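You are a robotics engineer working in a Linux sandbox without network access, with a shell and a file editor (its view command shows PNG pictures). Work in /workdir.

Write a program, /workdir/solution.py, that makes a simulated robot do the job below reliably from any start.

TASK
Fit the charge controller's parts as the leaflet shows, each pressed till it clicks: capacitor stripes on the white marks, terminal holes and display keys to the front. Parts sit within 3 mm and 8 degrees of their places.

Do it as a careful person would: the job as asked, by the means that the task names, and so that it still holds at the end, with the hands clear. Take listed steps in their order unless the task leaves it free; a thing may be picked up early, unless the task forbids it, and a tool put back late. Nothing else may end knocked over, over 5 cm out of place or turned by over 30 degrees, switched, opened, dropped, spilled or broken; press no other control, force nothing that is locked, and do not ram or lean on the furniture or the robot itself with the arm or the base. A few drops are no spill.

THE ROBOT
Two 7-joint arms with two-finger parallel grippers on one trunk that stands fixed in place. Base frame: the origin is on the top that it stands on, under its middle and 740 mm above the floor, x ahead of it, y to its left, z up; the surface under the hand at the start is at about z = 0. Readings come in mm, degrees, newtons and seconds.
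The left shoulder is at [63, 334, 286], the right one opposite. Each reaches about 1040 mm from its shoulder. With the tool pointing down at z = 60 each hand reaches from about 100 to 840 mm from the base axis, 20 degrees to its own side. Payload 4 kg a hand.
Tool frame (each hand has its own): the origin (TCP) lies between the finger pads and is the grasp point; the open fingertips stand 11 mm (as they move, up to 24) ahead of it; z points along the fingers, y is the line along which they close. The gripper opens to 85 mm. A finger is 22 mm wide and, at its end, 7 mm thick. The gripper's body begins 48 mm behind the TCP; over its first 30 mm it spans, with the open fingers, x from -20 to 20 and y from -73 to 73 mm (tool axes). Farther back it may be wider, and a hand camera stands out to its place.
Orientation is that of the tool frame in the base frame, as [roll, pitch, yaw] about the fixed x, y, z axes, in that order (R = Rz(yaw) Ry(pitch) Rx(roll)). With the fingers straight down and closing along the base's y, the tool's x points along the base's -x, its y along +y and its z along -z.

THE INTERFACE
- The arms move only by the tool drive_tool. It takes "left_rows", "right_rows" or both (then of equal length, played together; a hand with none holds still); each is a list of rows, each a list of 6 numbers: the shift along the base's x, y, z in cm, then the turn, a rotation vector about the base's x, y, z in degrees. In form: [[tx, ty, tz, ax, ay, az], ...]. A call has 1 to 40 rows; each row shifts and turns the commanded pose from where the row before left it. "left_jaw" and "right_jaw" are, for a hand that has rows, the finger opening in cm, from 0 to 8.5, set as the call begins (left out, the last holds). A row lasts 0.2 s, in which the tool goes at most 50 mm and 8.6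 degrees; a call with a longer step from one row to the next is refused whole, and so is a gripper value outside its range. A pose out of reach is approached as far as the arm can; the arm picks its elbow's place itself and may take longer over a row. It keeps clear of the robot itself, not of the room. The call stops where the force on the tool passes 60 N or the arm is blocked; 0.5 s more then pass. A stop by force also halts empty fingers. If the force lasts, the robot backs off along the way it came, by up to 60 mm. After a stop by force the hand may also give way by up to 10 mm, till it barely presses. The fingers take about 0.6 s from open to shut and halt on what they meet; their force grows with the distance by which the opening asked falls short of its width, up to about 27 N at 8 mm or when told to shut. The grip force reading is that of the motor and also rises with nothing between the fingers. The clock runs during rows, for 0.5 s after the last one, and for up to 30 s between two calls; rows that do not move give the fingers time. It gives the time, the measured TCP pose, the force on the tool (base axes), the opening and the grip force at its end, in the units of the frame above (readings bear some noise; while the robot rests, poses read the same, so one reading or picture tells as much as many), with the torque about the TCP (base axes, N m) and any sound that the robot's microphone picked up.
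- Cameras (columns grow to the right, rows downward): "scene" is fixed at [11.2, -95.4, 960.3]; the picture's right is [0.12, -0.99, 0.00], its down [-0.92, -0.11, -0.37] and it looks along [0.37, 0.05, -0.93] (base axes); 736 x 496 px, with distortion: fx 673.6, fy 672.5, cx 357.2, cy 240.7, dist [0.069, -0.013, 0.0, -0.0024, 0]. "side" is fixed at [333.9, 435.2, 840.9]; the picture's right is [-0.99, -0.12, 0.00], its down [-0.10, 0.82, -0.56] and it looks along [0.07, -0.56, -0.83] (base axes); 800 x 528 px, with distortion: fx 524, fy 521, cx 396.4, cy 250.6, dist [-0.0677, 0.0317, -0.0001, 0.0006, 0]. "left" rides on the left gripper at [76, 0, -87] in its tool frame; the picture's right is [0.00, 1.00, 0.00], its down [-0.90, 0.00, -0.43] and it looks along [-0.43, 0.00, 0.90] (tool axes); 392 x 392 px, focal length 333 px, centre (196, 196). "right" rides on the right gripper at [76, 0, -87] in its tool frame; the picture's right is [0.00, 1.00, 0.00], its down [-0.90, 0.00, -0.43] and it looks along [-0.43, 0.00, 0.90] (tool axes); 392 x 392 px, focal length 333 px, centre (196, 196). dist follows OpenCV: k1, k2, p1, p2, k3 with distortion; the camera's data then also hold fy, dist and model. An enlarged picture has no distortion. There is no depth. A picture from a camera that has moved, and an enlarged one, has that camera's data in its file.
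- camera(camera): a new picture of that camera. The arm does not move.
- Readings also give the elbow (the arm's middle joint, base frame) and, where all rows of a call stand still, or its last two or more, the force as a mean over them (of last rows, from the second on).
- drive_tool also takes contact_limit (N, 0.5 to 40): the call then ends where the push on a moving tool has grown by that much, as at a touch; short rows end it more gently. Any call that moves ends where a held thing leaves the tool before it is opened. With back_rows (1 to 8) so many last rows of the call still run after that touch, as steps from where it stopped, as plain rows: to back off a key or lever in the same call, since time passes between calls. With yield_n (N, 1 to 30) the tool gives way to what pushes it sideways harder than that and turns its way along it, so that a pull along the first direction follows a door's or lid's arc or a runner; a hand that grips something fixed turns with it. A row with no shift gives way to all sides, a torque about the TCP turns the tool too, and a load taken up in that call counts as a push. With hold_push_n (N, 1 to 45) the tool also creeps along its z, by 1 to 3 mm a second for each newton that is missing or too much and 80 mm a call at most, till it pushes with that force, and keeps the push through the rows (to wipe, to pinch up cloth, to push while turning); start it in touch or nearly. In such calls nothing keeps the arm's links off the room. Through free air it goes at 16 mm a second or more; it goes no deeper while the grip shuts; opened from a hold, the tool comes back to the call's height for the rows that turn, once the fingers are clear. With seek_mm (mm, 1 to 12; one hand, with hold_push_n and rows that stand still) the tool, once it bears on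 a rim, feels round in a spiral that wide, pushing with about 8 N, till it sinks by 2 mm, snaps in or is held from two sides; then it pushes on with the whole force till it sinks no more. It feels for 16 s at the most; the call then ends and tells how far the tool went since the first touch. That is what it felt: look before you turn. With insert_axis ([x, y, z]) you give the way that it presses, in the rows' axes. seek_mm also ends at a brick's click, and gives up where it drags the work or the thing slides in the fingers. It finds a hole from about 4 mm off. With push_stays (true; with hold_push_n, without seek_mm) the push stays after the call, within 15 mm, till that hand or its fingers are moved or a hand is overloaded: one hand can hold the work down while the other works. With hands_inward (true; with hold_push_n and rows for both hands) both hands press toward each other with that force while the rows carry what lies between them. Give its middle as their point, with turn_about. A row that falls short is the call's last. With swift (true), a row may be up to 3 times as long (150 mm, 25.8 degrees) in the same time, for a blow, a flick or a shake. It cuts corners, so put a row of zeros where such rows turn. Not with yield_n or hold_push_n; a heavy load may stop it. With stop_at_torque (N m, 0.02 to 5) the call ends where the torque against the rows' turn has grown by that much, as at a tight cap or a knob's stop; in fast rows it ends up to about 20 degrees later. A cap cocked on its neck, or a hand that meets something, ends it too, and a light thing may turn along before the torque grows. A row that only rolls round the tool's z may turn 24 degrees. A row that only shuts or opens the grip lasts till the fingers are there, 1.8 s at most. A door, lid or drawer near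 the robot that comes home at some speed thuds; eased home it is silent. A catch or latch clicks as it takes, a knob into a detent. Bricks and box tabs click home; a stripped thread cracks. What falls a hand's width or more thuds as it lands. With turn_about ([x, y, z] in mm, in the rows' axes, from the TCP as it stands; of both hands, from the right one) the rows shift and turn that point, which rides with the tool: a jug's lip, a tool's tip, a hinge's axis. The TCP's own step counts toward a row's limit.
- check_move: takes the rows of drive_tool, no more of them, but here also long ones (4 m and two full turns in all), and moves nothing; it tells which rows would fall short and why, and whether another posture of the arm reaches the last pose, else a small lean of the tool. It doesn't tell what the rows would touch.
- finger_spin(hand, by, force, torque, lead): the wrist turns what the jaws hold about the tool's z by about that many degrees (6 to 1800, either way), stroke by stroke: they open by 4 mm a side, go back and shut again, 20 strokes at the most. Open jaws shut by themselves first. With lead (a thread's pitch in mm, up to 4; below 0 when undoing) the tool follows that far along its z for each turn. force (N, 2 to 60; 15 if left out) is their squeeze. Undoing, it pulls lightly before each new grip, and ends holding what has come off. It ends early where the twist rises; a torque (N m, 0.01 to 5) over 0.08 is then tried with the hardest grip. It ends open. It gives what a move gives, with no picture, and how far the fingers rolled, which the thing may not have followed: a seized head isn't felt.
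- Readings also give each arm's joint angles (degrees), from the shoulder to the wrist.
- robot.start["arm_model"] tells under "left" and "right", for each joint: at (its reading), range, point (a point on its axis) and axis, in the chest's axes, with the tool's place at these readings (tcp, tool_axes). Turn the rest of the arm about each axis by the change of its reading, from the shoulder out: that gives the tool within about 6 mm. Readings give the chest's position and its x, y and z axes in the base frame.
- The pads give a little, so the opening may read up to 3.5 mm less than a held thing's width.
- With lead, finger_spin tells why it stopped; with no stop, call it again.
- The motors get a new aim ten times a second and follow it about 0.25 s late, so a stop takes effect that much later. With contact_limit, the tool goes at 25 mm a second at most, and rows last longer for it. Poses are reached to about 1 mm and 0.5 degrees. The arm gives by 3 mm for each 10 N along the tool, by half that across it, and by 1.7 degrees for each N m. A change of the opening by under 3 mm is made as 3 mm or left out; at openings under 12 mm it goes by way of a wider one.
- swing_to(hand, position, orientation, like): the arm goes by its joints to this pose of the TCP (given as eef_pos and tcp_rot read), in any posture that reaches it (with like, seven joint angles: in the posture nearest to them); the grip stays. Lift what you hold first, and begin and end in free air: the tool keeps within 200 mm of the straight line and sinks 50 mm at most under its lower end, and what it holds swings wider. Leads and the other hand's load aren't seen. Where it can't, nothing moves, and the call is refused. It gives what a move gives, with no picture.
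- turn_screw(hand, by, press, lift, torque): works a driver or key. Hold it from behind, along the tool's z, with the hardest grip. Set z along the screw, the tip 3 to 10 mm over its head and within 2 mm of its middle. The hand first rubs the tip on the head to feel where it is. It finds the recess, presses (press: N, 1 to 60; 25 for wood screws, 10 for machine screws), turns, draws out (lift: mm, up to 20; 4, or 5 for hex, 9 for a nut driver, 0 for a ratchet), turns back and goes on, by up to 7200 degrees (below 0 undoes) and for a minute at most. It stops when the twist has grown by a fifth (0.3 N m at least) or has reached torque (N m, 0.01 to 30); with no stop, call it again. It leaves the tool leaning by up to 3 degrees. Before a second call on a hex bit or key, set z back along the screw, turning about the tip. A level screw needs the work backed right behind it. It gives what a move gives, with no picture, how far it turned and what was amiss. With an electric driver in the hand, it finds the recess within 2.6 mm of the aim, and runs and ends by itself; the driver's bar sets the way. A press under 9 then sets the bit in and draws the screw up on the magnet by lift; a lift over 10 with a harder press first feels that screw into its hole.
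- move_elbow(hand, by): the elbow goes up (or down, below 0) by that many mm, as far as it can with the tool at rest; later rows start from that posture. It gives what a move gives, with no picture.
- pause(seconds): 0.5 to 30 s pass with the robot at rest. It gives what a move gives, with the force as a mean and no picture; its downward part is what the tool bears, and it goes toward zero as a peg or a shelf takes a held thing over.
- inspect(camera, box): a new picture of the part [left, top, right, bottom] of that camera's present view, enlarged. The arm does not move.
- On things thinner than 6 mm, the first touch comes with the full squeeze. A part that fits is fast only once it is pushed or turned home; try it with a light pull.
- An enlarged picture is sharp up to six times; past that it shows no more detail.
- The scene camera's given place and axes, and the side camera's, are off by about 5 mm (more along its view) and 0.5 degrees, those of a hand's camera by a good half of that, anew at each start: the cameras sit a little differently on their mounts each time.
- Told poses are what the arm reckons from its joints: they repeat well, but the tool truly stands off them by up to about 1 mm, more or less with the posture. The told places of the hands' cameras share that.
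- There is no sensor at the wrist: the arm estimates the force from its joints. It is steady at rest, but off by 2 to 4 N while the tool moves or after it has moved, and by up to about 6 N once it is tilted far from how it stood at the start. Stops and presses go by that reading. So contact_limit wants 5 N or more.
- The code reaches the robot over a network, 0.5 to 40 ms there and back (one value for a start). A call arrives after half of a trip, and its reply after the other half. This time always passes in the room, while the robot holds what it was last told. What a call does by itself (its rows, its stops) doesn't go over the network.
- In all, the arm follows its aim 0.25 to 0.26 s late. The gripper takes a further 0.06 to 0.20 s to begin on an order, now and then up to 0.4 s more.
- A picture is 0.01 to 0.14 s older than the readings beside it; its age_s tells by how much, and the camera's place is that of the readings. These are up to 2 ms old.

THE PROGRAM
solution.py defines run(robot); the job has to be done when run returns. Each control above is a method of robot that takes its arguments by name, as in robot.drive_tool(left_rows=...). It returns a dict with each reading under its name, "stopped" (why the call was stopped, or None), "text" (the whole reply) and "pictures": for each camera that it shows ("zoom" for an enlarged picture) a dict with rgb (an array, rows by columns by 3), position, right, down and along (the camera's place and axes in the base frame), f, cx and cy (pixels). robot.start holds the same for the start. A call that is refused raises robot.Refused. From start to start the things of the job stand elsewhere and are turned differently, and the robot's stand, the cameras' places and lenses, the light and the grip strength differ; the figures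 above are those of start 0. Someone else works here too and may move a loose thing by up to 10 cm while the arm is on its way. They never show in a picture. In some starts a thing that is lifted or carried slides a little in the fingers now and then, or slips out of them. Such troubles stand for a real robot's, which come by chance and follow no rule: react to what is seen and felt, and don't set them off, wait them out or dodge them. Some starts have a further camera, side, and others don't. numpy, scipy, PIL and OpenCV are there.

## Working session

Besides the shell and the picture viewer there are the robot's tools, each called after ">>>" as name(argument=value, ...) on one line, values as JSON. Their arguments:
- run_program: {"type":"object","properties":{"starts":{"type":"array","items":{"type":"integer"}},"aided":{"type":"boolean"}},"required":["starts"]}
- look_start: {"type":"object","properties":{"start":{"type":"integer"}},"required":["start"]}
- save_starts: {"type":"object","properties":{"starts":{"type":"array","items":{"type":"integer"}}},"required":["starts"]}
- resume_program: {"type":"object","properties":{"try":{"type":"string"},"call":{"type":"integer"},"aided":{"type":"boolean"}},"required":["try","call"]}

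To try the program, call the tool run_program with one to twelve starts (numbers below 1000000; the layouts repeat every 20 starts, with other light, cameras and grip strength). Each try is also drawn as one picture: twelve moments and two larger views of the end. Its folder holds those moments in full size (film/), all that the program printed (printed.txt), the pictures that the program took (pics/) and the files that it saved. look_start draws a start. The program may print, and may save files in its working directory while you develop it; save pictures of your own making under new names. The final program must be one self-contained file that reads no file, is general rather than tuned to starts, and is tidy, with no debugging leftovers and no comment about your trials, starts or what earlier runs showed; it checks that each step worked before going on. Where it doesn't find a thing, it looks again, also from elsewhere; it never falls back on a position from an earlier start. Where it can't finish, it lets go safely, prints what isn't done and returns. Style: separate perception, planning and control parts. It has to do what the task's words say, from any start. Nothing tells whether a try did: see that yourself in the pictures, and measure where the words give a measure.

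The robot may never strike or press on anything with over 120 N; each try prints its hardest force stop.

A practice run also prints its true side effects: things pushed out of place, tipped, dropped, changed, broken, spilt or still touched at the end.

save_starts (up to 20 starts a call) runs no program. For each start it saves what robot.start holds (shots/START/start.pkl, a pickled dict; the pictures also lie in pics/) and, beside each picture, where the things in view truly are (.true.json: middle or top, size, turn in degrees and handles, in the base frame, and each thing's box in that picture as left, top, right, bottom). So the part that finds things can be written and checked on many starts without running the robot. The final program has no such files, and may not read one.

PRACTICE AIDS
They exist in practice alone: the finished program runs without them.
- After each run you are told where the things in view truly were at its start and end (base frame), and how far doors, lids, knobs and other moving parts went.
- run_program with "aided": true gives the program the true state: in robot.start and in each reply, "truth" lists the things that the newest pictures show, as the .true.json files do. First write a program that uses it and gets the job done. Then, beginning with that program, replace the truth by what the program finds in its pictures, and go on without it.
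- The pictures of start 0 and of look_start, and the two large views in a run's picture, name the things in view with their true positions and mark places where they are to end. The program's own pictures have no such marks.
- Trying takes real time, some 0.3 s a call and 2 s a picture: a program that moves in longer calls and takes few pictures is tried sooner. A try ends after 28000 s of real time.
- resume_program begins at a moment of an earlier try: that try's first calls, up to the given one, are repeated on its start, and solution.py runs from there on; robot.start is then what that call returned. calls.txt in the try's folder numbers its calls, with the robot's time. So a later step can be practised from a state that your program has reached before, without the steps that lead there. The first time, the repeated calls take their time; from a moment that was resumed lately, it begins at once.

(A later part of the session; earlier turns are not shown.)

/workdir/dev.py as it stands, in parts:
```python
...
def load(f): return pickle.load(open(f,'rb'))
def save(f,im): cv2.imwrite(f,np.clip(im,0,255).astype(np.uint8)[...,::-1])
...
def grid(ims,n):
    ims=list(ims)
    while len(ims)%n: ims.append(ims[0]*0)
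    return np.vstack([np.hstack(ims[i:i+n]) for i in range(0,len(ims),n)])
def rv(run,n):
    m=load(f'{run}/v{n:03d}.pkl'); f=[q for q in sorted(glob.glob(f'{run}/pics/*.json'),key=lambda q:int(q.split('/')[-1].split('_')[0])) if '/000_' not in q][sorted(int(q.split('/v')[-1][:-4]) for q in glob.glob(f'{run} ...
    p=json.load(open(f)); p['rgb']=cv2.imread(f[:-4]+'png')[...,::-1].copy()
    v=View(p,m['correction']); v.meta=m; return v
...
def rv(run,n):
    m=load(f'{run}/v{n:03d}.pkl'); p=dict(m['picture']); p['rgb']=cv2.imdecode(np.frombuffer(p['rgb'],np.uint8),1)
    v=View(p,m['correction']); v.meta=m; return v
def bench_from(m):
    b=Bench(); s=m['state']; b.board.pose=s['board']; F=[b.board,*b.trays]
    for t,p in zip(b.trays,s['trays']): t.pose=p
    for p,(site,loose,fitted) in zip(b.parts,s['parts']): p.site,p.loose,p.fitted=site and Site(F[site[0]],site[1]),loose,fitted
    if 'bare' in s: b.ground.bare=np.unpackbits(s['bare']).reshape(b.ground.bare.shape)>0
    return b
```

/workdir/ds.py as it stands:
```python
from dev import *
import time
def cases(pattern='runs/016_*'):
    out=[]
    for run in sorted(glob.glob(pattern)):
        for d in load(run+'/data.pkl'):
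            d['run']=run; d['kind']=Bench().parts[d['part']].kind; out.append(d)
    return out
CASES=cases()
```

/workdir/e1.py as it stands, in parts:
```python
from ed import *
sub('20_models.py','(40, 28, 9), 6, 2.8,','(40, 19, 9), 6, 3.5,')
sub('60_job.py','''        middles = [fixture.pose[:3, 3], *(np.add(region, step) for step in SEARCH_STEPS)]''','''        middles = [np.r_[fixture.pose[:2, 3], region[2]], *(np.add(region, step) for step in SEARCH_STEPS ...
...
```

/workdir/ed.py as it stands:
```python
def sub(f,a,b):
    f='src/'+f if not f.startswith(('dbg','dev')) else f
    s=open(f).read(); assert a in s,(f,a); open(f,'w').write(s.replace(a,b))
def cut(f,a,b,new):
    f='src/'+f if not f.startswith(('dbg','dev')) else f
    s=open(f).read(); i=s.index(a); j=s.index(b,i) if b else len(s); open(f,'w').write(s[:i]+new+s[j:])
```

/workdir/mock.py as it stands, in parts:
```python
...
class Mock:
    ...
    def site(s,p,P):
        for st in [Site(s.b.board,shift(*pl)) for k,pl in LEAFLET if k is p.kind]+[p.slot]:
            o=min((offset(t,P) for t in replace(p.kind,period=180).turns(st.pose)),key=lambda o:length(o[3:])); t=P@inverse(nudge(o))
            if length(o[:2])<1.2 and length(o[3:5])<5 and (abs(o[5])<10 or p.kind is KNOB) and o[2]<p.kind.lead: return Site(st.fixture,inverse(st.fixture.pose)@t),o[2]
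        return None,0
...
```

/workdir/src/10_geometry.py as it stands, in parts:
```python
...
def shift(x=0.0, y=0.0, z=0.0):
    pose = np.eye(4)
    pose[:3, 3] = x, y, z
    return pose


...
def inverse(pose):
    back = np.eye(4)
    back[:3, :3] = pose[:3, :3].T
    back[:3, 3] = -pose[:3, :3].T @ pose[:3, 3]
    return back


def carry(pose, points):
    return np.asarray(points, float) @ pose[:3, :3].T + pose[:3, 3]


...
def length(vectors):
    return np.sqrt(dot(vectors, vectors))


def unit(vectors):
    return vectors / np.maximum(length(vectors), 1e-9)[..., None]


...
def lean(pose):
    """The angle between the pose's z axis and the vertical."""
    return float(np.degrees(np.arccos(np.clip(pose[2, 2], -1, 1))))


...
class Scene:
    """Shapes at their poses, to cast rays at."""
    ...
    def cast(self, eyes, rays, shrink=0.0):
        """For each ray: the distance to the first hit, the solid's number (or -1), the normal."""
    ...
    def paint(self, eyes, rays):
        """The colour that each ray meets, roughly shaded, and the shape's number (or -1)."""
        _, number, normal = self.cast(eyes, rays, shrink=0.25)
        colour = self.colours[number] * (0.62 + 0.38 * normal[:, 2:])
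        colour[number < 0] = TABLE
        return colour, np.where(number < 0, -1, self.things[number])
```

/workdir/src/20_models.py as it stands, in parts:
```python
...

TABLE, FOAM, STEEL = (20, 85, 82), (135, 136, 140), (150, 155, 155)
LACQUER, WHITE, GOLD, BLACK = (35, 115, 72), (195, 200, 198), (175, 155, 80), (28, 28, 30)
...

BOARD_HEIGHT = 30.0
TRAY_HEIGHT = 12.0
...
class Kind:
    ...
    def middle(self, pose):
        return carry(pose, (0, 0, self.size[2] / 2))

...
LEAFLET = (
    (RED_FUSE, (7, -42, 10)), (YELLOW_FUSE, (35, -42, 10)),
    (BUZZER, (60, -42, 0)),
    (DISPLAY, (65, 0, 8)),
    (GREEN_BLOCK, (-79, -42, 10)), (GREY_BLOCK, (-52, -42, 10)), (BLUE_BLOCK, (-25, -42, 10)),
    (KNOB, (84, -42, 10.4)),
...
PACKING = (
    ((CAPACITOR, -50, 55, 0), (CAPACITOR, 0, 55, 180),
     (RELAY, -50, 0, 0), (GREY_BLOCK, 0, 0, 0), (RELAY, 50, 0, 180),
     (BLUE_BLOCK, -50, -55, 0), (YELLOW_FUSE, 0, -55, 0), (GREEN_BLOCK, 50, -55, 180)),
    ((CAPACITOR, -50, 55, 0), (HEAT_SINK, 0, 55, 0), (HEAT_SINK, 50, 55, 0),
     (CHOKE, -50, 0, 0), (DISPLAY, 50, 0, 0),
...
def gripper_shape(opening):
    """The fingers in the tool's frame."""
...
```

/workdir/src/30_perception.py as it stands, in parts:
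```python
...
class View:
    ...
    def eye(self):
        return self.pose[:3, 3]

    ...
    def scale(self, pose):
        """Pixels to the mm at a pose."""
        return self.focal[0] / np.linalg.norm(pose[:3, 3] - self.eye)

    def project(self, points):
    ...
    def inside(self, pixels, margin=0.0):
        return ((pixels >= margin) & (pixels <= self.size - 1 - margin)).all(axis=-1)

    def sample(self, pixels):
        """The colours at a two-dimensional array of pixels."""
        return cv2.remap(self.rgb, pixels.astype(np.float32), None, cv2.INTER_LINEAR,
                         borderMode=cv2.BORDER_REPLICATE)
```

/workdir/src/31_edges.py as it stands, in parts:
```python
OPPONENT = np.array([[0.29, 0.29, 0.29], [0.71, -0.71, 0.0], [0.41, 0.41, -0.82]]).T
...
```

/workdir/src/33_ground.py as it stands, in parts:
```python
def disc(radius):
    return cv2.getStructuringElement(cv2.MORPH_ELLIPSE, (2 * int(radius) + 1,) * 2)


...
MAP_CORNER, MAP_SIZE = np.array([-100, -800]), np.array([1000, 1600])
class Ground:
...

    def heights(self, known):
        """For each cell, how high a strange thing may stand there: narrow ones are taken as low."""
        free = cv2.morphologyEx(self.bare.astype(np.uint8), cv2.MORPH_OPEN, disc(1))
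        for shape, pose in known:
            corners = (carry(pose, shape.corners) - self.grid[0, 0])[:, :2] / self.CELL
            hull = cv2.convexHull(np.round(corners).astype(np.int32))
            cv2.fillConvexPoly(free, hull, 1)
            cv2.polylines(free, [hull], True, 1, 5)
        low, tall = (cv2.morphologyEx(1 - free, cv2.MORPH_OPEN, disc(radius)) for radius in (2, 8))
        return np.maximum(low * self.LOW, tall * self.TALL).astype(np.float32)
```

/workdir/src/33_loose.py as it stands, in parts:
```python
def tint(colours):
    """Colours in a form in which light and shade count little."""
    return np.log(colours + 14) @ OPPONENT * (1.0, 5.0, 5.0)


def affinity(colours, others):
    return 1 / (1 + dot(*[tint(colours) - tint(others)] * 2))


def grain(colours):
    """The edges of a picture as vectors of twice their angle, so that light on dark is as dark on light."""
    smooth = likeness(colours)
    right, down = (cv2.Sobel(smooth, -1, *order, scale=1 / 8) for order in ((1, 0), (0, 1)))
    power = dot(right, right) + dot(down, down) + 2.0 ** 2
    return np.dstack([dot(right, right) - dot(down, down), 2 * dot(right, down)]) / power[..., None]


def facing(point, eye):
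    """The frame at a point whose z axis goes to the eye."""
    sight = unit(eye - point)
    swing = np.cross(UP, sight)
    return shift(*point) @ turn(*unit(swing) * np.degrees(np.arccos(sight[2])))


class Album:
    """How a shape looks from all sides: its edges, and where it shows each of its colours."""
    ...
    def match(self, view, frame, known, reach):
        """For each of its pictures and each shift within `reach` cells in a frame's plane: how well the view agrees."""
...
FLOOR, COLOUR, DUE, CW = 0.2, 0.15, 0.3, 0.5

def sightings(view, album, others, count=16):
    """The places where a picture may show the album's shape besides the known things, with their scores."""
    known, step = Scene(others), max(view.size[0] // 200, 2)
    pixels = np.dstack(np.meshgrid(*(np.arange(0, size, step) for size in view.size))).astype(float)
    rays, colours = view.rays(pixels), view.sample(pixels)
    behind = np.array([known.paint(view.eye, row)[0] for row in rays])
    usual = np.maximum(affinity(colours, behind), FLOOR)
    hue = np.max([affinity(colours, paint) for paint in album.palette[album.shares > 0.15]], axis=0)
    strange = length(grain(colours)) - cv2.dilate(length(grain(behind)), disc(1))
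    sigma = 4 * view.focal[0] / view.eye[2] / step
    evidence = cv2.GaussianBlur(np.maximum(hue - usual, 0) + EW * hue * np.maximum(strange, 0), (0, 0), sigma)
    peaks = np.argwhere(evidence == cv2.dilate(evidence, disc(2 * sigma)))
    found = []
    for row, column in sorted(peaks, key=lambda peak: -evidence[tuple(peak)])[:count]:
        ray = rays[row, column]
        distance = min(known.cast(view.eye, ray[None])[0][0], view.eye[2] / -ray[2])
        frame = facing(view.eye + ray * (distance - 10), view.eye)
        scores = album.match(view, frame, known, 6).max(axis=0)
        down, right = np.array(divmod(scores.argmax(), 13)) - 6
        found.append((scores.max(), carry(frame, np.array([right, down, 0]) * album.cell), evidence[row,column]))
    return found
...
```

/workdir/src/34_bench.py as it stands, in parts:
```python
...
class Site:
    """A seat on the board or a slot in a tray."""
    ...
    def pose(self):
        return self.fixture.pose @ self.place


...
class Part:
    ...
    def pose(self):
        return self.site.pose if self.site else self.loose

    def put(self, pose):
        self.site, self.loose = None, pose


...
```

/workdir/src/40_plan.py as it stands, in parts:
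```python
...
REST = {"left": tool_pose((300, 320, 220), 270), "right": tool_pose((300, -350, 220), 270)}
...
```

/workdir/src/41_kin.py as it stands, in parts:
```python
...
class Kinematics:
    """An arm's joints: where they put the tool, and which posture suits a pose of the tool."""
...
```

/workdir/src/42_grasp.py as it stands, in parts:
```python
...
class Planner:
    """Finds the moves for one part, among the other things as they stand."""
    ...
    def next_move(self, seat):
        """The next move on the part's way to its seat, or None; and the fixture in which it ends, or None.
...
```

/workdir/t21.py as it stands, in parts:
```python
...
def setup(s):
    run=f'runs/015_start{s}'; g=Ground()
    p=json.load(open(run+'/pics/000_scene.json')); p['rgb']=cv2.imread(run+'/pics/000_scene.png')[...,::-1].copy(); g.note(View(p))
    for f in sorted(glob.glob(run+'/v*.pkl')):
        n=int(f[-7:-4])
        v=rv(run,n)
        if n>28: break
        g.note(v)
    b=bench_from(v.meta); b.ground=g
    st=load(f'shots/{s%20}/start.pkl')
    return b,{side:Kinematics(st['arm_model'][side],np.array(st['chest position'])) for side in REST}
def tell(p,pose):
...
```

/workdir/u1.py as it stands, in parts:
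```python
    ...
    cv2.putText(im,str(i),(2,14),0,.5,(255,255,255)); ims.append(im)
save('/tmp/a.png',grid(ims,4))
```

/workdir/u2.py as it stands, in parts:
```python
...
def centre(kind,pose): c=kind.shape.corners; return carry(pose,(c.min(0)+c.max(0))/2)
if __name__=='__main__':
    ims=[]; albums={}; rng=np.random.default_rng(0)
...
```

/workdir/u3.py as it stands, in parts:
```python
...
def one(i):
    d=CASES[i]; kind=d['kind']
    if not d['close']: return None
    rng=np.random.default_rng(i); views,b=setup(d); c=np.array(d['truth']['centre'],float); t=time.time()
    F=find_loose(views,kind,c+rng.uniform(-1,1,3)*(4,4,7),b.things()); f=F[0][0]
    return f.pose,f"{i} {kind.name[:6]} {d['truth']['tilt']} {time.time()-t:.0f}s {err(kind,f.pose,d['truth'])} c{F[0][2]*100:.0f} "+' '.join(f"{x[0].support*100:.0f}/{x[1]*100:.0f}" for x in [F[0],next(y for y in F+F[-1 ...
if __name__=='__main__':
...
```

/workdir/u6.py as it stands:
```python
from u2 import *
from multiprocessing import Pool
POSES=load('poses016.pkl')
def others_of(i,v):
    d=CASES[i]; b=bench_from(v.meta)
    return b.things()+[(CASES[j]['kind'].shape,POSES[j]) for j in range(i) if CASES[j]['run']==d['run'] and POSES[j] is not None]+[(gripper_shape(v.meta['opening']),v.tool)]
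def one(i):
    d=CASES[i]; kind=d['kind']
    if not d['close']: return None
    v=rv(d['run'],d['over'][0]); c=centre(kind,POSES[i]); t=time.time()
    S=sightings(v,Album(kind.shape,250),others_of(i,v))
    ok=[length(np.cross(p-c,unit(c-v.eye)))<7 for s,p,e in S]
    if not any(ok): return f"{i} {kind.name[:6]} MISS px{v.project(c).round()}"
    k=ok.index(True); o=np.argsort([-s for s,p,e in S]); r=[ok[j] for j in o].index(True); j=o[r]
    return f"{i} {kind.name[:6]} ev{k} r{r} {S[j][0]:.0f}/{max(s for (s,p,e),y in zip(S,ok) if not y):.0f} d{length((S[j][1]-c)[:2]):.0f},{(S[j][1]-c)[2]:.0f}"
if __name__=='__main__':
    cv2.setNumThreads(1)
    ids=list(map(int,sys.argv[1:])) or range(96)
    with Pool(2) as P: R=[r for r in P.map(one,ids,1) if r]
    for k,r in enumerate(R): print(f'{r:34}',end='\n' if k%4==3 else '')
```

```bash
cd /workdir && cp -r src /tmp/src_before_colours && python3 - <<'EOF'
from ed import *
cut('20_models.py',"TABLE, FOAM, STEEL =","BOARD_HEIGHT",'''TABLE, FOAM, STEEL = (32, 78, 75), (160, 160, 157), (150, 155, 150)
LACQUER, WHITE, GOLD, BLACK = (48, 120, 80), (200, 202, 198), (175, 155, 80), (38, 38, 37)
RED, YELLOW, ORANGE = (180, 48, 42), (198, 166, 30), (202, 112, 42)
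GREEN, GREY, BLUE, NAVY = (76, 152, 76), (124, 129, 129), (54, 92, 155), (45, 54, 98)
COPPER, SCREEN, SHADE = (170, 116, 42), (142, 161, 106), (85, 88, 88)

''')
sub('33_loose.py',"    return np.log(colours + 14) @ OPPONENT * (1.0, 5.0, 5.0)","    tones = (colours + 10) @ OPPONENT\n    return np.concatenate([1.2 * np.log(tones[..., :1]), 6 * tones[..., 1:] / tones[..., :1]], axis=-1)")
sub('33_loose.py',"    peaks = np.argwhere","    evidence[int(.6*len(evidence)):,:int(.3*len(evidence))]=0; evidence[int(.6*len(evidence)):,int(.7*len(evidence)):]=0\n    peaks = np.argwhere")
EOF
cat >> u6.py <<'EOF'
EOF
export OMP_NUM_THREADS=1 OPENBLAS_NUM_THREADS=1; time python3 u6.py
```

```text
0 red fu ev0 r0 35/33 d1,0        1 green  ev0 r0 87/7 d1,-2        2 blue t ev0 r0 98/50 d3,-14      3 ring c MISS px[397. 364.]       
4 heat s ev0 r3 44/61 d3,-3       5 heat s ev0 r1 64/68 d4,-1       6 capaci ev11 r0 82/48 d0,1       7 capaci ev7 r0 86/57 d1,1        
8 capaci ev0 r0 67/51 d1,-7       9 red fu ev0 r0 84/29 d0,9        10 buzzer ev7 r2 29/36 d1,4       11 grey t ev1 r0 98/90 d2,-1      
12 blue t ev0 r0 98/-35 d1,-1     13 ring c MISS px[246. 354.]      14 capaci MISS px[151. 157.]      16 yellow ev0 r0 114/63 d1,6      
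17 green  ev0 r0 93/23 d0,-0      18 grey t ev8 r11 24/76 d0,1      19 menu k ev5 r2 17/27 d5,3       20 relay ev0 r0 109/-11 d2,5      
21 heat s ev0 r0 123/74 d4,4      22 heat s ev1 r0 81/66 d5,-4      23 capaci ev1 r0 116/50 d1,1      24 yellow ev0 r0 83/49 d1,8       
25 green  ev0 r0 79/-8 d1,-1      26 blue t ev0 r0 127/29 d3,-1     27 relay ev0 r0 59/14 d8,-9       28 relay ev2 r1 68/96 d3,23       
29 ring c MISS px[327. 302.]      30 heat s ev0 r0 66/62 d3,-3      31 capaci ev0 r0 136/71 d0,2      32 capaci MISS px[212. 211.]      
33 buzzer ev10 r0 55/34 d0,5      34 displa ev0 r0 155/51 d1,4      35 green  ev0 r0 87/22 d1,-1      36 blue t ev0 r0 113/43 d4,-2     
37 relay ev0 r0 122/59 d1,5       38 capaci ev8 r0 135/47 d2,1      39 capaci MISS px[228. 207.]      40 capaci MISS px[247. 144.]      
41 red fu ev0 r0 73/34 d0,9       42 yellow ev0 r0 114/33 d1,7      43 buzzer ev1 r0 45/39 d1,6       44 displa ev0 r0 122/44 d3,4      
45 grey t ev0 r0 139/84 d1,2      46 menu k MISS px[191. 195.]      47 relay ev0 r0 123/77 d1,3       48 ring c ev0 r15 -3/28 d5,-0     
49 heat s MISS px[190. 194.]      50 heat s ev0 r0 101/47 d1,-4     51 capaci MISS px[151. 230.]      52 capaci ev4 r0 99/48 d5,1       
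53 red fu ev0 r0 59/36 d2,9       54 buzzer ev0 r0 34/25 d1,2       55 displa ev0 r0 137/53 d1,2      56 grey t MISS px[198. 194.]      
57 menu k ev1 r0 105/45 d1,4      58 relay ev0 r0 124/-10 d5,-27    59 relay ev0 r0 113/67 d4,2       60 ring c ev1 r0 154/40 d0,3      
61 heat s ev0 r0 49/48 d4,-2      62 heat s MISS px[388. 257.]      63 capaci ev0 r0 110/52 d1,0      64 yellow ev0 r0 110/66 d0,8      
65 buzzer ev0 r0 46/20 d3,3       66 green  ev0 r0 112/11 d0,4      67 grey t ev7 r0 80/70 d2,-1      68 menu k ev0 r0 120/40 d0,3      
69 relay ev0 r1 115/136 d2,3      70 heat s ev4 r1 48/63 d5,-7      71 capaci ev13 r0 133/56 d0,1     72 capaci MISS px[229. 263.]      
73 red fu ev0 r0 79/32 d1,8       74 buzzer ev0 r2 35/38 d1,4       75 displa ev0 r0 127/56 d1,-1     76 grey t ev5 r15 30/79 d7,-13    
77 blue t ev0 r0 113/-32 d1,-2    78 menu k ev0 r0 99/44 d0,4       79 relay ev0 r0 131/57 d1,2       80 ring c MISS px[154. 191.]      
81 heat s ev0 r7 42/83 d3,-3      82 heat s ev0 r1 78/81 d5,-2      83 capaci MISS px[208. 216.]      84 red fu ev0 r1 40/42 d3,3       
85 yellow ev0 r0 110/68 d1,8      86 buzzer ev0 r0 44/18 d2,4       87 displa ev0 r0 160/56 d1,3      88 green  ev0 r0 79/20 d2,-12     
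89 blue t ev0 r0 147/-30 d0,4     90 menu k ev10 r6 33/39 d6,4      91 relay ev0 r0 97/2 d1,-2        92 ring c ev0 r0 112/19 d1,0      
93 capaci ev0 r0 141/48 d1,2      94 capaci ev0 r0 117/54 d1,1      95 capaci ev0 r0 119/56 d1,3      
real	1m28.949s
user	2m46.362s
sys	0m7.546s
```

```bash
cd /workdir && python3 - <<'EOF'
from ed import *
sub('33_loose.py',"    hue = np.max([affinity(colours, paint) for paint in album.palette[album.shares > 0.15]], axis=0)","    hue = affinity(colours, album.palette[album.shares.argmax()] * 0.9)")
sub('33_loose.py',"    peaks = np.argwhere","    EV[:]=[evidence,behind]\n    peaks = np.argwhere")
sub('33_loose.py',"EW=1.0","EW=1.0; EV=[]")
EOF
cat > u8.py <<'EOF'
from u6 import *
ims=[]
for i in map(int,sys.argv[1:]):
    d=CASES[i]; kind=d['kind']; v=rv(d['run'],d['over'][0]); c=centre(kind,POSES[i])
    S=sightings(v,Album(kind.shape,250),others_of(i,v)); im=np.clip(v.rgb,0,255).astype(np.uint8).copy()
    for s,p,e in S: cv2.putText(im,f'{s:.0f}',tuple(v.project(p).astype(int)),0,.4,(255,0,255))
    ev=cv2.resize(np.dstack([EV[0]*600]*3),(392,392)); cv2.circle(ev,tuple(v.project(c).astype(int)),18,(255,0,255))
    ims+=[im,ev]
save('/tmp/a.png',grid(ims,4))
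EOF
python3 u8.py 32 46 49 56 80 76
```

```text
(no output)
```

View /tmp/a.png

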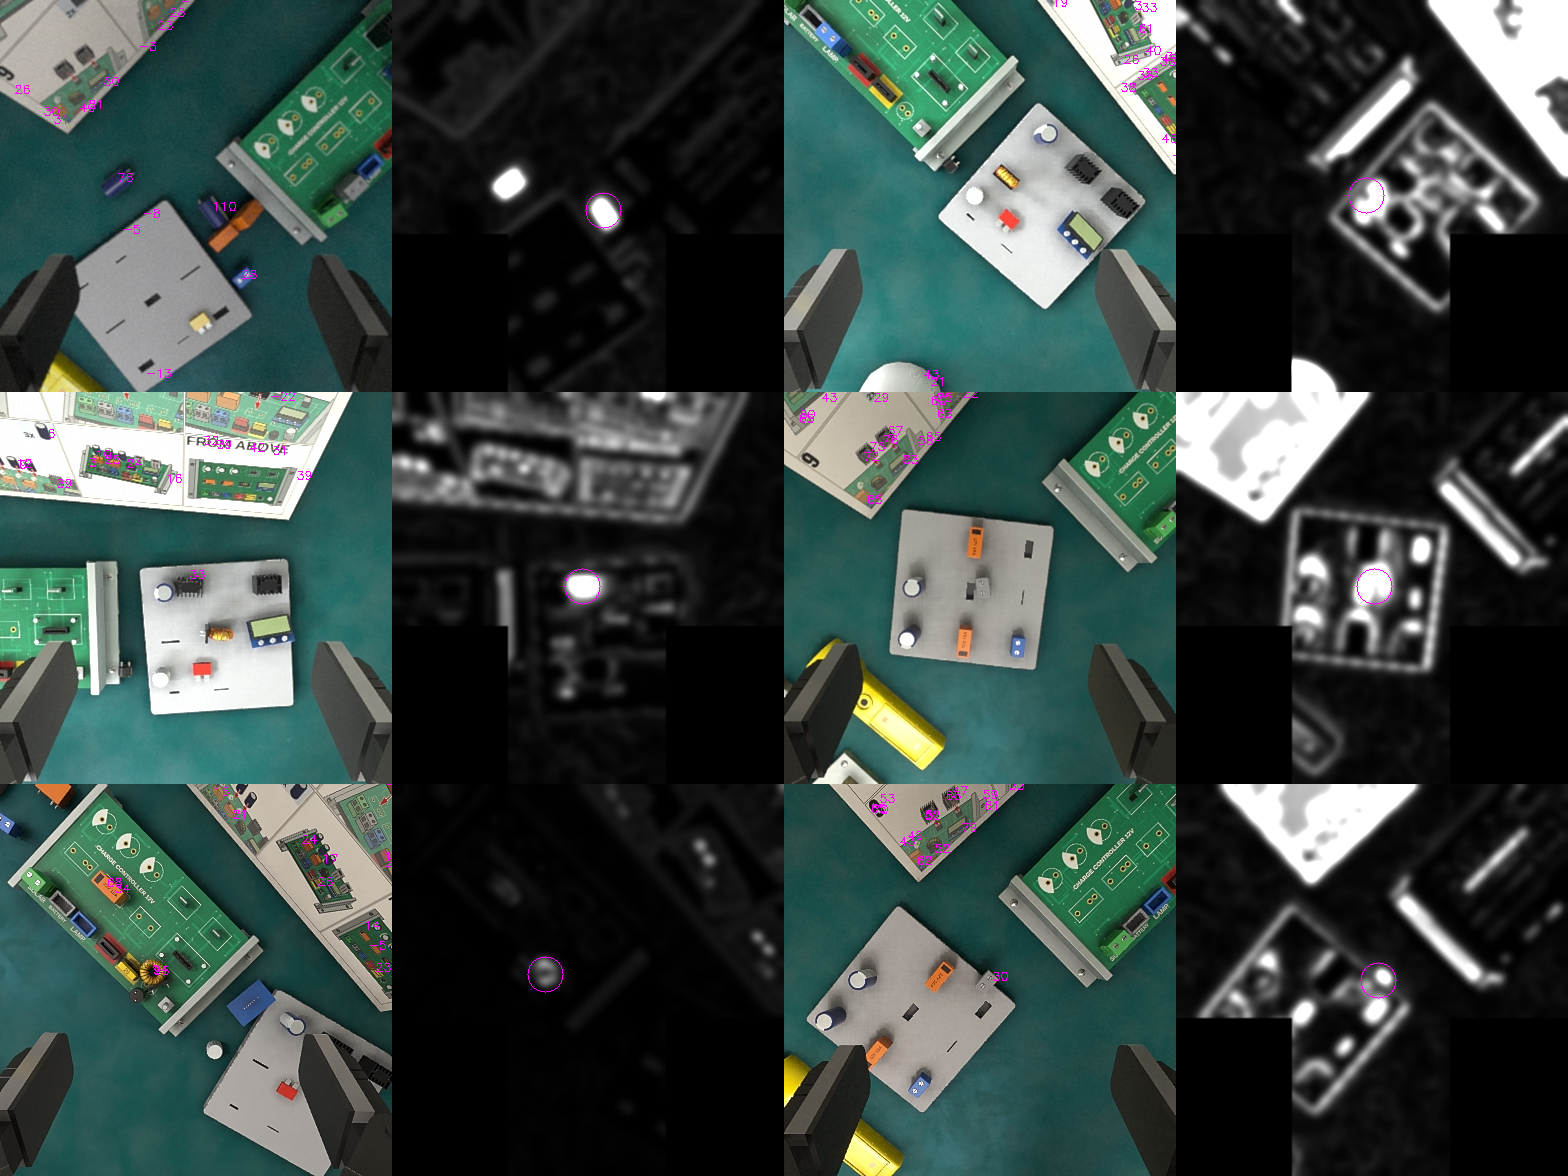

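```bash
cd /workdir && python3 - <<'EOF'
from ed import *
cut('33_loose.py',"def sightings",None,'''def sightings(view, album, others, ground, near, count=12):
    """The places where a picture may show the album's shape besides the known things, the likeliest first."""
    known = Scene(others)
    pixels = np.dstack(np.meshgrid(*(np.arange(0, size, 2.0) for size in view.size)))
    rays, colours = view.rays(pixels), view.sample(pixels)
    behind, things = (np.array(each) for each in zip(*(known.paint(view.eye, row) for row in rays)))
    places = view.eye - rays * (view.eye[2] / rays[..., 2:])
    familiar = (things >= 0) | ground.is_bare(places)
    colours *= np.median(behind[familiar].sum(axis=1) / (colours[familiar].sum(axis=1) + 1))
    hue = affinity(colours, 0.9 * album.palette[album.shares.argmax()])
    unusual = hue - np.maximum(affinity(colours, behind), FLOOR)
    unforeseen = length(grain(colours)) - cv2.dilate(length(grain(behind)), disc(1))
    sigma = 2 * view.focal[0] / view.eye[2]
    evidence = (np.maximum(unusual, 0) + hue * np.maximum(unforeseen, 0)) * np.where(familiar, 1, 0.2)
    evidence[int(.6*len(evidence)):,:int(.3*len(evidence))]=0; evidence[int(.6*len(evidence)):,int(.7*len(evidence)):]=0
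    evidence = cv2.GaussianBlur(evidence, (0, 0), sigma) / (1 + (length(places - near) / 120) ** 2)
    EV[:]=[evidence,behind]
    peaks = np.argwhere(evidence == cv2.dilate(evidence, disc(3 * sigma)))
    found = []
    for peak in sorted(map(tuple, peaks), key=lambda peak: -evidence[peak])[:count]:
        distance = min(known.cast(view.eye, rays[peak][None])[0][0], length(places[peak] - view.eye))
        frame = facing(view.eye + rays[peak] * (distance - 8), view.eye)
        scores = album.match(view, frame, known, 6).max(axis=0)
        down, right = np.array(divmod(scores.argmax(), 13)) - 6
        found.append((scores.max()*evidence[peak], carry(frame, np.array([right, down, 0]) * album.cell), evidence[peak]))
    return found
EV=[]
''')
sub('33_ground.py',"    def heights(self, known):",'''    def is_bare(self, places):
        x, y = np.moveaxis(np.clip(places[..., :2] - MAP_CORNER, 0, MAP_SIZE - 1) // self.CELL, -1, 0).astype(int)
        return self.bare[y, x]

    def heights(self, known):''')
s=open('u6.py').read().replace("others_of(i,v))\n","others_of(i,v),bench_from(v.meta).ground,d['at'])\n"); open('u6.py','w').write(s)
s=open('u8.py').read().replace("others_of(i,v));","others_of(i,v),bench_from(v.meta).ground,d['at']);"); open('u8.py','w').write(s)
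EOF
export OMP_NUM_THREADS=1 OPENBLAS_NUM_THREADS=1; time python3 u6.py
```

```text
0 red fu ev0 r0 14/0 d1,-2        1 green  ev0 r0 32/1 d1,-3        2 blue t ev0 r0 27/-1 d2,-3       3 ring c MISS px[397. 364.]       
4 heat s ev0 r0 48/3 d3,-5        5 heat s ev0 r0 64/7 d4,-3        6 capaci ev0 r0 83/1 d0,-1        7 capaci ev0 r0 88/10 d1,-1       
8 capaci ev0 r0 22/2 d1,-9        9 red fu ev0 r0 63/0 d0,7         10 buzzer ev1 r0 9/4 d1,2         11 grey t ev7 r1 33/36 d2,-2      
12 blue t ev0 r0 88/-1 d1,-3      13 ring c ev0 r0 6/4 d1,-1        14 capaci ev0 r0 48/2 d3,-9       16 yellow ev0 r0 82/2 d0,4        
17 green  ev0 r0 92/2 d0,-2       18 grey t ev6 r2 6/14 d7,-1       19 menu k ev0 r0 13/1 d6,2        20 relay ev0 r0 24/0 d2,4         
21 heat s ev0 r0 65/6 d3,2        22 heat s ev1 r0 73/50 d5,-6      23 capaci ev0 r0 129/1 d1,-0      24 yellow ev0 r0 79/2 d1,6        
25 green  ev0 r0 15/-1 d3,-14     26 blue t ev0 r0 123/-0 d3,-3     27 relay ev0 r0 16/0 d8,-10       28 relay MISS px[201. 190.]       
29 ring c MISS px[327. 302.]      30 heat s ev0 r0 54/8 d4,-3       31 capaci ev0 r0 129/0 d1,-0      32 capaci ev0 r0 107/50 d1,0      
33 buzzer ev0 r0 20/0 d0,3        34 displa ev0 r0 144/1 d1,2       35 green  ev0 r0 69/1 d2,-3       36 blue t ev0 r0 46/2 d4,-4       
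37 relay ev0 r0 105/4 d1,1        38 capaci ev0 r0 139/2 d2,-0      39 capaci ev0 r0 83/3 d1,-1       40 capaci ev0 r0 96/1 d1,-1       
41 red fu ev0 r0 78/0 d0,7        42 yellow ev0 r0 105/0 d1,5       43 buzzer ev0 r0 28/1 d1,4        44 displa MISS px[196. 189.]      
45 grey t ev0 r0 123/16 d2,0      46 menu k ev0 r1 3/12 d4,1        47 relay ev0 r0 59/6 d5,1         48 ring c MISS px[280. 274.]      
49 heat s MISS px[190. 194.]      50 heat s ev0 r0 70/4 d1,-6       51 capaci ev0 r0 50/2 d6,-9       52 capaci ev0 r0 117/2 d1,-1      
53 red fu ev0 r0 3/0 d2,7         54 buzzer ev0 r0 22/4 d1,-0       55 displa MISS px[215. 161.]      56 grey t ev0 r3 9/15 d6,-3       
57 menu k ev0 r0 115/7 d1,2       58 relay ev0 r0 96/1 d5,-29       59 relay ev0 r0 95/2 d4,-0        60 ring c ev0 r0 53/2 d0,4        
61 heat s ev0 r0 59/5 d4,-4       62 heat s MISS px[388. 257.]      63 capaci ev0 r0 64/2 d1,-2       64 yellow ev0 r0 94/2 d1,6        
65 buzzer ev0 r0 39/1 d3,1        66 green  ev0 r0 39/0 d1,2        67 grey t ev0 r0 78/25 d2,-3      68 menu k ev0 r0 153/11 d0,1      
69 relay ev0 r0 127/38 d2,1       70 heat s ev0 r0 39/17 d4,-9      71 capaci ev0 r0 116/2 d1,-0      72 capaci ev0 r0 70/1 d3,-3       
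73 red fu ev0 r0 54/0 d0,6        74 buzzer ev0 r0 26/2 d1,2        75 displa ev0 r0 71/1 d1,-3       76 grey t ev0 r0 20/18 d7,-15     
77 blue t ev0 r0 94/-0 d1,-4      78 menu k ev0 r0 107/12 d1,2      79 relay ev0 r0 119/2 d1,0        80 ring c ev0 r0 20/2 d1,-1       
81 heat s ev0 r0 48/6 d3,-5       82 heat s ev0 r0 73/7 d4,-4       83 capaci ev0 r0 71/2 d2,-0       84 red fu ev0 r0 1/1 d3,2         
85 yellow ev0 r0 104/1 d1,6       86 buzzer ev0 r0 38/1 d2,2        87 displa ev0 r0 46/13 d1,0       88 green  ev0 r0 23/2 d2,-14      
89 blue t ev0 r0 105/-0 d1,2      90 menu k MISS px[187. 198.]      91 relay ev0 r0 75/0 d2,-4        92 ring c ev0 r0 61/0 d0,-2       
93 capaci ev0 r0 90/1 d1,-1       94 capaci ev0 r0 68/1 d1,-1       95 capaci ev0 r0 59/2 d1,1        
real	1m14.501s
user	2m18.912s
sys	0m6.560s
```

```bash
cd /workdir && cat t21.py && cat > u9.py <<'EOF'
from u2 import *
from multiprocessing import Pool
POSES=load('poses016.pkl')
def world(i):
    d=CASES[i]; v=rv(d['run'],d['close'][0]); b=bench_from(v.meta); s=load(f"shots/{int(d['run'][-2:])%20}/start.pkl")
    K={k:Kinematics(s['arm_model'][k],np.array(s['chest position'])) for k in REST}
    part=b.parts[d['part']]; part.put(POSES[i])
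    done=[p.site.place[:2,3] for p in b.parts if p.site and p.site.fixture is b.board]
    # everything before it in the leaflet is fitted
    waiting=list(b.parts)
    for kind,place in LEAFLET:
        p=next(p for p in waiting if p.kind is kind); waiting.remove(p); seat=Site(b.board,shift(*place))
        if p is part: return b,K,part,seat
        p.site=seat
def pitch(t): return np.degrees(np.arctan2(t[2,0],-t[2,2]))
def one(i):
    if POSES[i] is None: return None
    b,K,part,seat=world(i); out=f"{i} {part.kind.name[:6]} t{lean(part.pose):.0f} z{part.kind.middle(part.pose)[2]:.0f}:"; t=time.time()
    for step in range(5):
        plan,fx=Planner(b,part,K).next_move(seat)
        if plan is None: out+=' NONE'; break
        out+=f" {pitch(part.pose@plan.grasp.tool):.0f}>{pitch(plan.goal@inverse(plan.grasp.held)):.0f}"+('B' if fx is b.board else 'S' if fx else 'T')
        if fx is b.board: break
        if fx: part.site=Site(fx,inverse(fx.pose)@plan.goal)
        else: part.put(plan.goal)
    else: out+=' LOOP'
    return out+f' {time.time()-t:.0f}s'
if __name__=='__main__':
    cv2.setNumThreads(1)
    ids=list(map(int,sys.argv[1:])) or range(96)
    with Pool(2) as P: R=[r for r in P.map(one,ids,1) if r]
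    for k,r in enumerate(R): print(f'{r:54}',end='\n' if k%3==2 else '')
EOF
ls shots; export OMP_NUM_THREADS=1 OPENBLAS_NUM_THREADS=1; time timeout 570 python3 u9.py
```

```text
from dev import *
import time
def setup(s):
    run=f'runs/015_start{s}'; g=Ground()
    p=json.load(open(run+'/pics/000_scene.json')); p['rgb']=cv2.imread(run+'/pics/000_scene.png')[...,::-1].copy(); g.note(View(p))
    for f in sorted(glob.glob(run+'/v*.pkl')):
        n=int(f[-7:-4])
        v=rv(run,n)
        if n>28: break
        g.note(v)
    b=bench_from(v.meta); b.ground=g
    st=load(f'shots/{s%20}/start.pkl')
    return b,{side:Kinematics(st['arm_model'][side],np.array(st['chest position'])) for side in REST}
def tell(p,pose):
    if p is None: return 'NONE'
    t=pose@p.grasp.tool; u=p.goal@inverse(p.grasp.held); pit=lambda t:np.degrees(np.arctan2(t[2,0],-t[2,2]))
    return f'{p.side[0]} h{heading(t):.0f} p{pit(t):.0f} -> h{heading(u):.0f} p{pit(u):.0f} w{p.grasp.width:.1f}/{p.opening:.0f} tip{carry(inverse(p.grasp.held),(0,0,fingertip(p.grasp.width)))} c{p.cost:.0f}'
if __name__=='__main__':
  for s in map(int,sys.argv[1:]):
    b,K=setup(s); waiting=list(b.parts)
    for kind,place in LEAFLET:
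        part=next(p for p in waiting if p.kind is kind); waiting.remove(part); t=time.time()
        seat=Site(b.board,shift(*place)); plan,fx=Planner(b,part,K).next_move(seat)
        print(s,f'{kind.name[:12]:12}',tell(plan,part.pose),f'{time.time()-t:.1f}s'); part.site=seat
0
1
10
11
12
13
14
15
16
17
18
19
2
3
4
5
6
7
8
9
0 red fu t88 z22: 55>-33B 1s                          1 green  t179 z7: -20>69T -25>65S -0>0B 15s           2 blue t t1 z27: 0>-0B 0s                             
3 ring c t89 z13: 60>-30B 1s                          4 heat s t0 z43: 0>-0B 1s                             5 heat s t90 z12: -10>-10T -30>60B 8s                 
6 capaci t90 z21: 60>-30S -0>0B 5s                    7 capaci t90 z21: 5>5T -20>70S -0>0B 8s               8 capaci t11 z19: 5>-6S -0>-0B 4s                     
9 red fu t87 z14: 5>2T -0>-0T 0>0T 0>0T 0>0T LOOP 3s  10 buzzer t92 z5: 30>28T 65>-25S -5>-5B 3s            11 grey t t178 z6: -10>-12T 0>0T 60>-30T 60>-30B 45s  
12 blue t t0 z26: -10>-10B 0s                         13 ring c t107 z24: -10>7T -30>60B 5s                 14 capaci t179 z15: -30>60T -25>65B 136s              
16 yellow t87 z33: 0>-3T 65>-25S 0>-0B 1s             17 green  t92 z10: 0>2T -30>60S -0>-0B 5s             18 grey t t90 z22: -0>0T 60>-30B 5s                   
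19 menu k t2 z18: 0>-0B 1s                            20 relay t90 z6: -0>0T 60>-30B 4s                     21 heat s t90 z8: 65>-25B 2s                          
22 heat s t101 z13: -30>71S -0>0B 3s                  23 capaci t89 z8: 10>9T -20>70S 0>-0B 8s              24 yellow t87 z14: -0>3T 65>-25S -0>-0B 1s            
25 green  t1 z54: 0>0B 0s                             26 blue t t1 z14: 0>-1B 0s                            27 relay t109 z17: -15>4T -30>60B 5s                  
28 relay t147 z17: -20>70T -20>70S 0>0B 13s           29 ring c t89 z24: 60>-29B 1s                         30 heat s t180 z12: -20>70T -20>70S 0>-0B 19s         
31 capaci t90 z8: -20>70S 0>0B 5s                     32 capaci t90 z8: 60>-30B 1s                          33 buzzer t37 z19: 25>-12S 0>0B 3s                    
34 displa t180 z3: -30>60T -25>65S -5>-5B 8s          35 green  t1 z27: -0>0B 0s                            36 blue t t0 z69: -0>-1B 0s                           
37 relay t90 z18: -20>70S 0>-0B 2s                    38 capaci t90 z9: -30>60S 0>-0B 4s                    39 capaci t90 z21: 60>-30B 1s                         
40 capaci t89 z9: -10>-10T -25>65B 5s                 41 red fu t91 z13: -10>-9T -0>-0T -0>-0T -0>-0T -0>-0T LOOP 4s42 yellow t91 z3: 0>1T 65>-25S -0>-0B 1s              
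43 buzzer t90 z6: -5>-5T 70>-20S -10>-10B 4s          44 displa t23 z21: 10>-13B 0s                         45 grey t t89 z7: -0>-1T 60>-30S -0>-0B 4s            
46 menu k t1 z18: -0>-0B 2s                           47 relay t91 z37: 60>-30B 1s                          48 ring c t89 z24: -25>64S 0>0B 2s                    
49 heat s t0 z24: 0>-0B 1s                            50 heat s t163 z14: -10>63T -25>65B 13s               51 capaci t179 z15: -30>60T -30>60B 65s               
52 capaci t91 z21: 0>-1T 60>-30S -0>-0B 8s            53 red fu t91 z2: NONE 1s                             54 buzzer t132 z7: -30>-30T 65>-25S 0>-0B 4s          
55 displa t8 z9: -5>3B 0s                             56 grey t t1 z27: -0>-1B 0s                           57 menu k t1 z7: -5>-5B 2s                            
58 relay t90 z38: 0>0T -25>65S -0>0B 6s               59 relay t90 z36: -0>0T -30>60S -0>0B 6s              60 ring c t93 z6: 5>2T -20>70S 0>-0B 3s               
61 heat s t0 z24: 0>0B 1s                             62 heat s t91 z8: 0>-1T -25>65B 6s                    63 capaci t90 z39: -0>-0T 60>-30S -0>-0B 8s           
64 yellow t91 z32: -5>-4T 70>-20S 0>-0B 1s            65 buzzer t90 z6: -10>-10T 65>-25S -10>-10B 4s        66 green  t89 z6: -5>-6T 65>-25B 3s                   
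67 grey t t91 z40: 0>1T 60>-30B 5s                    68 menu k t91 z7: -15>-16T 60>-30B 6s                 69 relay t90 z18: -0>-0T 70>-20B 4s                   
70 heat s t166 z15: -10>66T -25>65B 22s               71 capaci t90 z8: 10>10T 60>-30S 0>-0B 9s             72 capaci t106 z12: -25>-9T 60>-30B 5s                
73 red fu t95 z14: -0>-5T 0>0T 0>0T 0>0T 0>0T LOOP 4s 74 buzzer t179 z34: -0>0T 0>0T 0>0T 0>0T 0>0T LOOP 160s75 displa t168 z6: -10>-22T 0>0T -0>-0T -0>-0T -0>-0T LOOP 29s
76 grey t t1 z27: 0>-1B 0s                            77 blue t t1 z15: 0>0B 0s                             78 menu k t1 z6: -0>-1B 1s                            
79 relay t90 z7: -0>0T 60>-30B 4s                     80 ring c t98 z39: -5>4T 65>-25S 0>0B 3s              81 heat s t1 z24: -0>1B 0s                            
82 heat s t90 z23: -20>70S 0>0B 4s                    83 capaci t91 z9: -5>-4T 65>-25S 0>-0B 7s             84 red fu t180 z5: -25>65T 60>-30B 12s                
85 yellow t91 z2: 0>-1T 65>-25S 0>0B 1s               86 buzzer t92 z5: -10>-8T 65>-25S -15>-15B 4s         87 displa t19 z9: NONE 7s                             
88 green  t1 z54: -0>-1B 0s                           89 blue t t92 z36: -5>-3T 60>-30S -0>0B 4s            90 menu k t1 z18: -15>-15B 3s                         
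91 relay t23 z26: 20>-3B 2s                           92 ring c t66 z41: NONE 3s                            93 capaci t90 z9: -30>60B 1s                          
94 capaci t91 z9: -25>66S -0>0B 4s                    95 capaci t90 z7: -5>-5T 60>-30S -0>-0B 8s            
real	7m10.766s
user	13m14.587s
sys	0m0.915s
```

```bash
cd /workdir && cat > u10.py <<'EOF'
from dev import *
out=[]
for t in (0,1):
    best=None; acc=np.zeros((750,750,3)); wt=np.zeros((750,750,1))+1e-9
    for run in ['runs/016_start43','runs/016_start40','runs/016_start49','runs/016_start51']:
      for f in sorted(glob.glob(run+'/v*.pkl'))[25:]:
        v=rv(run,int(f.split('/v')[-1][:-4]))
        if v.meta['camera']=='scene': continue
        b=bench_from(v.meta); tray=b.trays[t]
        X,Y=np.meshgrid(np.arange(-375,375)/5,np.arange(375,-375,-1)/5); P=carry(tray.pose,np.stack([X,Y,0*X],-1))
        if v.meta['camera']!=tray.side or not v.inside(v.project(P[::50,::50])).any() or v.scale(tray.pose)<2.5: continue
        uv=v.project(P); R=unit(P[::5,::5]-v.eye); sc=Scene([x for x in b.things(tray,b.board)]+[(gripper_shape(v.meta['opening']),v.tool)])
        free=cv2.resize(cv2.erode((sc.cast(v.eye,R.reshape(-1,3))[1]<0).reshape(150,150).astype(np.uint8),disc(4)),(750,750))
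        col=v.sample(uv); m=(v.inside(uv)&(free>0)&(np.ptp(col,axis=-1)<25))[...,None]
        acc+=col*m; wt+=m
      if run.endswith('40') and (wt<.5).mean()<.05: break
    im=(acc/wt).astype(np.uint8).copy()
    for kind,x,y,a in PACKING[t]:
        for dx in range(-15,16,5): cv2.line(im,(375+5*(x+dx),375-5*y+22),(375+5*(x+dx),375-5*y+30),(255,0,255))
        for dy in (-5,0,5): cv2.line(im,(375+5*x+80,375-5*(y+dy)),(375+5*x+90,375-5*(y+dy)),(255,0,255))
        g=(acc/wt).mean(-1)[375-5*y-30:375-5*y+31,375+5*x-80:375+5*x+81]; d=(g<.55*np.median(g))&(g>0); ys,xs=np.nonzero(d)
        if len(xs)>20: print(kind.name,x,y,(np.percentile(xs,[1,99])-80)/5,(30-np.percentile(ys,[99,1]))/5)
    out.append(im)
save('/tmp/a.png',np.hstack(out))
EOF
time python3 u10.py
```

```text
capacitor -50 55 [-6.6 16. ] [-6.  6.]
capacitor 0 55 [-2.4  6.4] [-1.   1.2]
grey terminal block 0 0 [-8.6  8.8] [-4.   3.6]
relay 50 0 [-9.2 12.2] [-1.6  0.8]
yellow fuse 0 -55 [-7.2  7.6] [-0.8  0.4]
green terminal block 50 -55 [-8.8  8.2] [-4.2  3.6]
heat sink 50 55 [-16.  -10.8] [3.2 6. ]
ring choke -50 0 [-9.   9.2] [-1.   1.6]
display module 50 0 [-9.8  9. ] [-1.  1.]
buzzer -50 -55 [-5.6  4.4] [-0.6  1.8]
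red fuse 0 -55 [-7.6  7.6] [-0.2  1. ]
real	0m31.042s
user	0m51.045s
sys	0m1.220s
```

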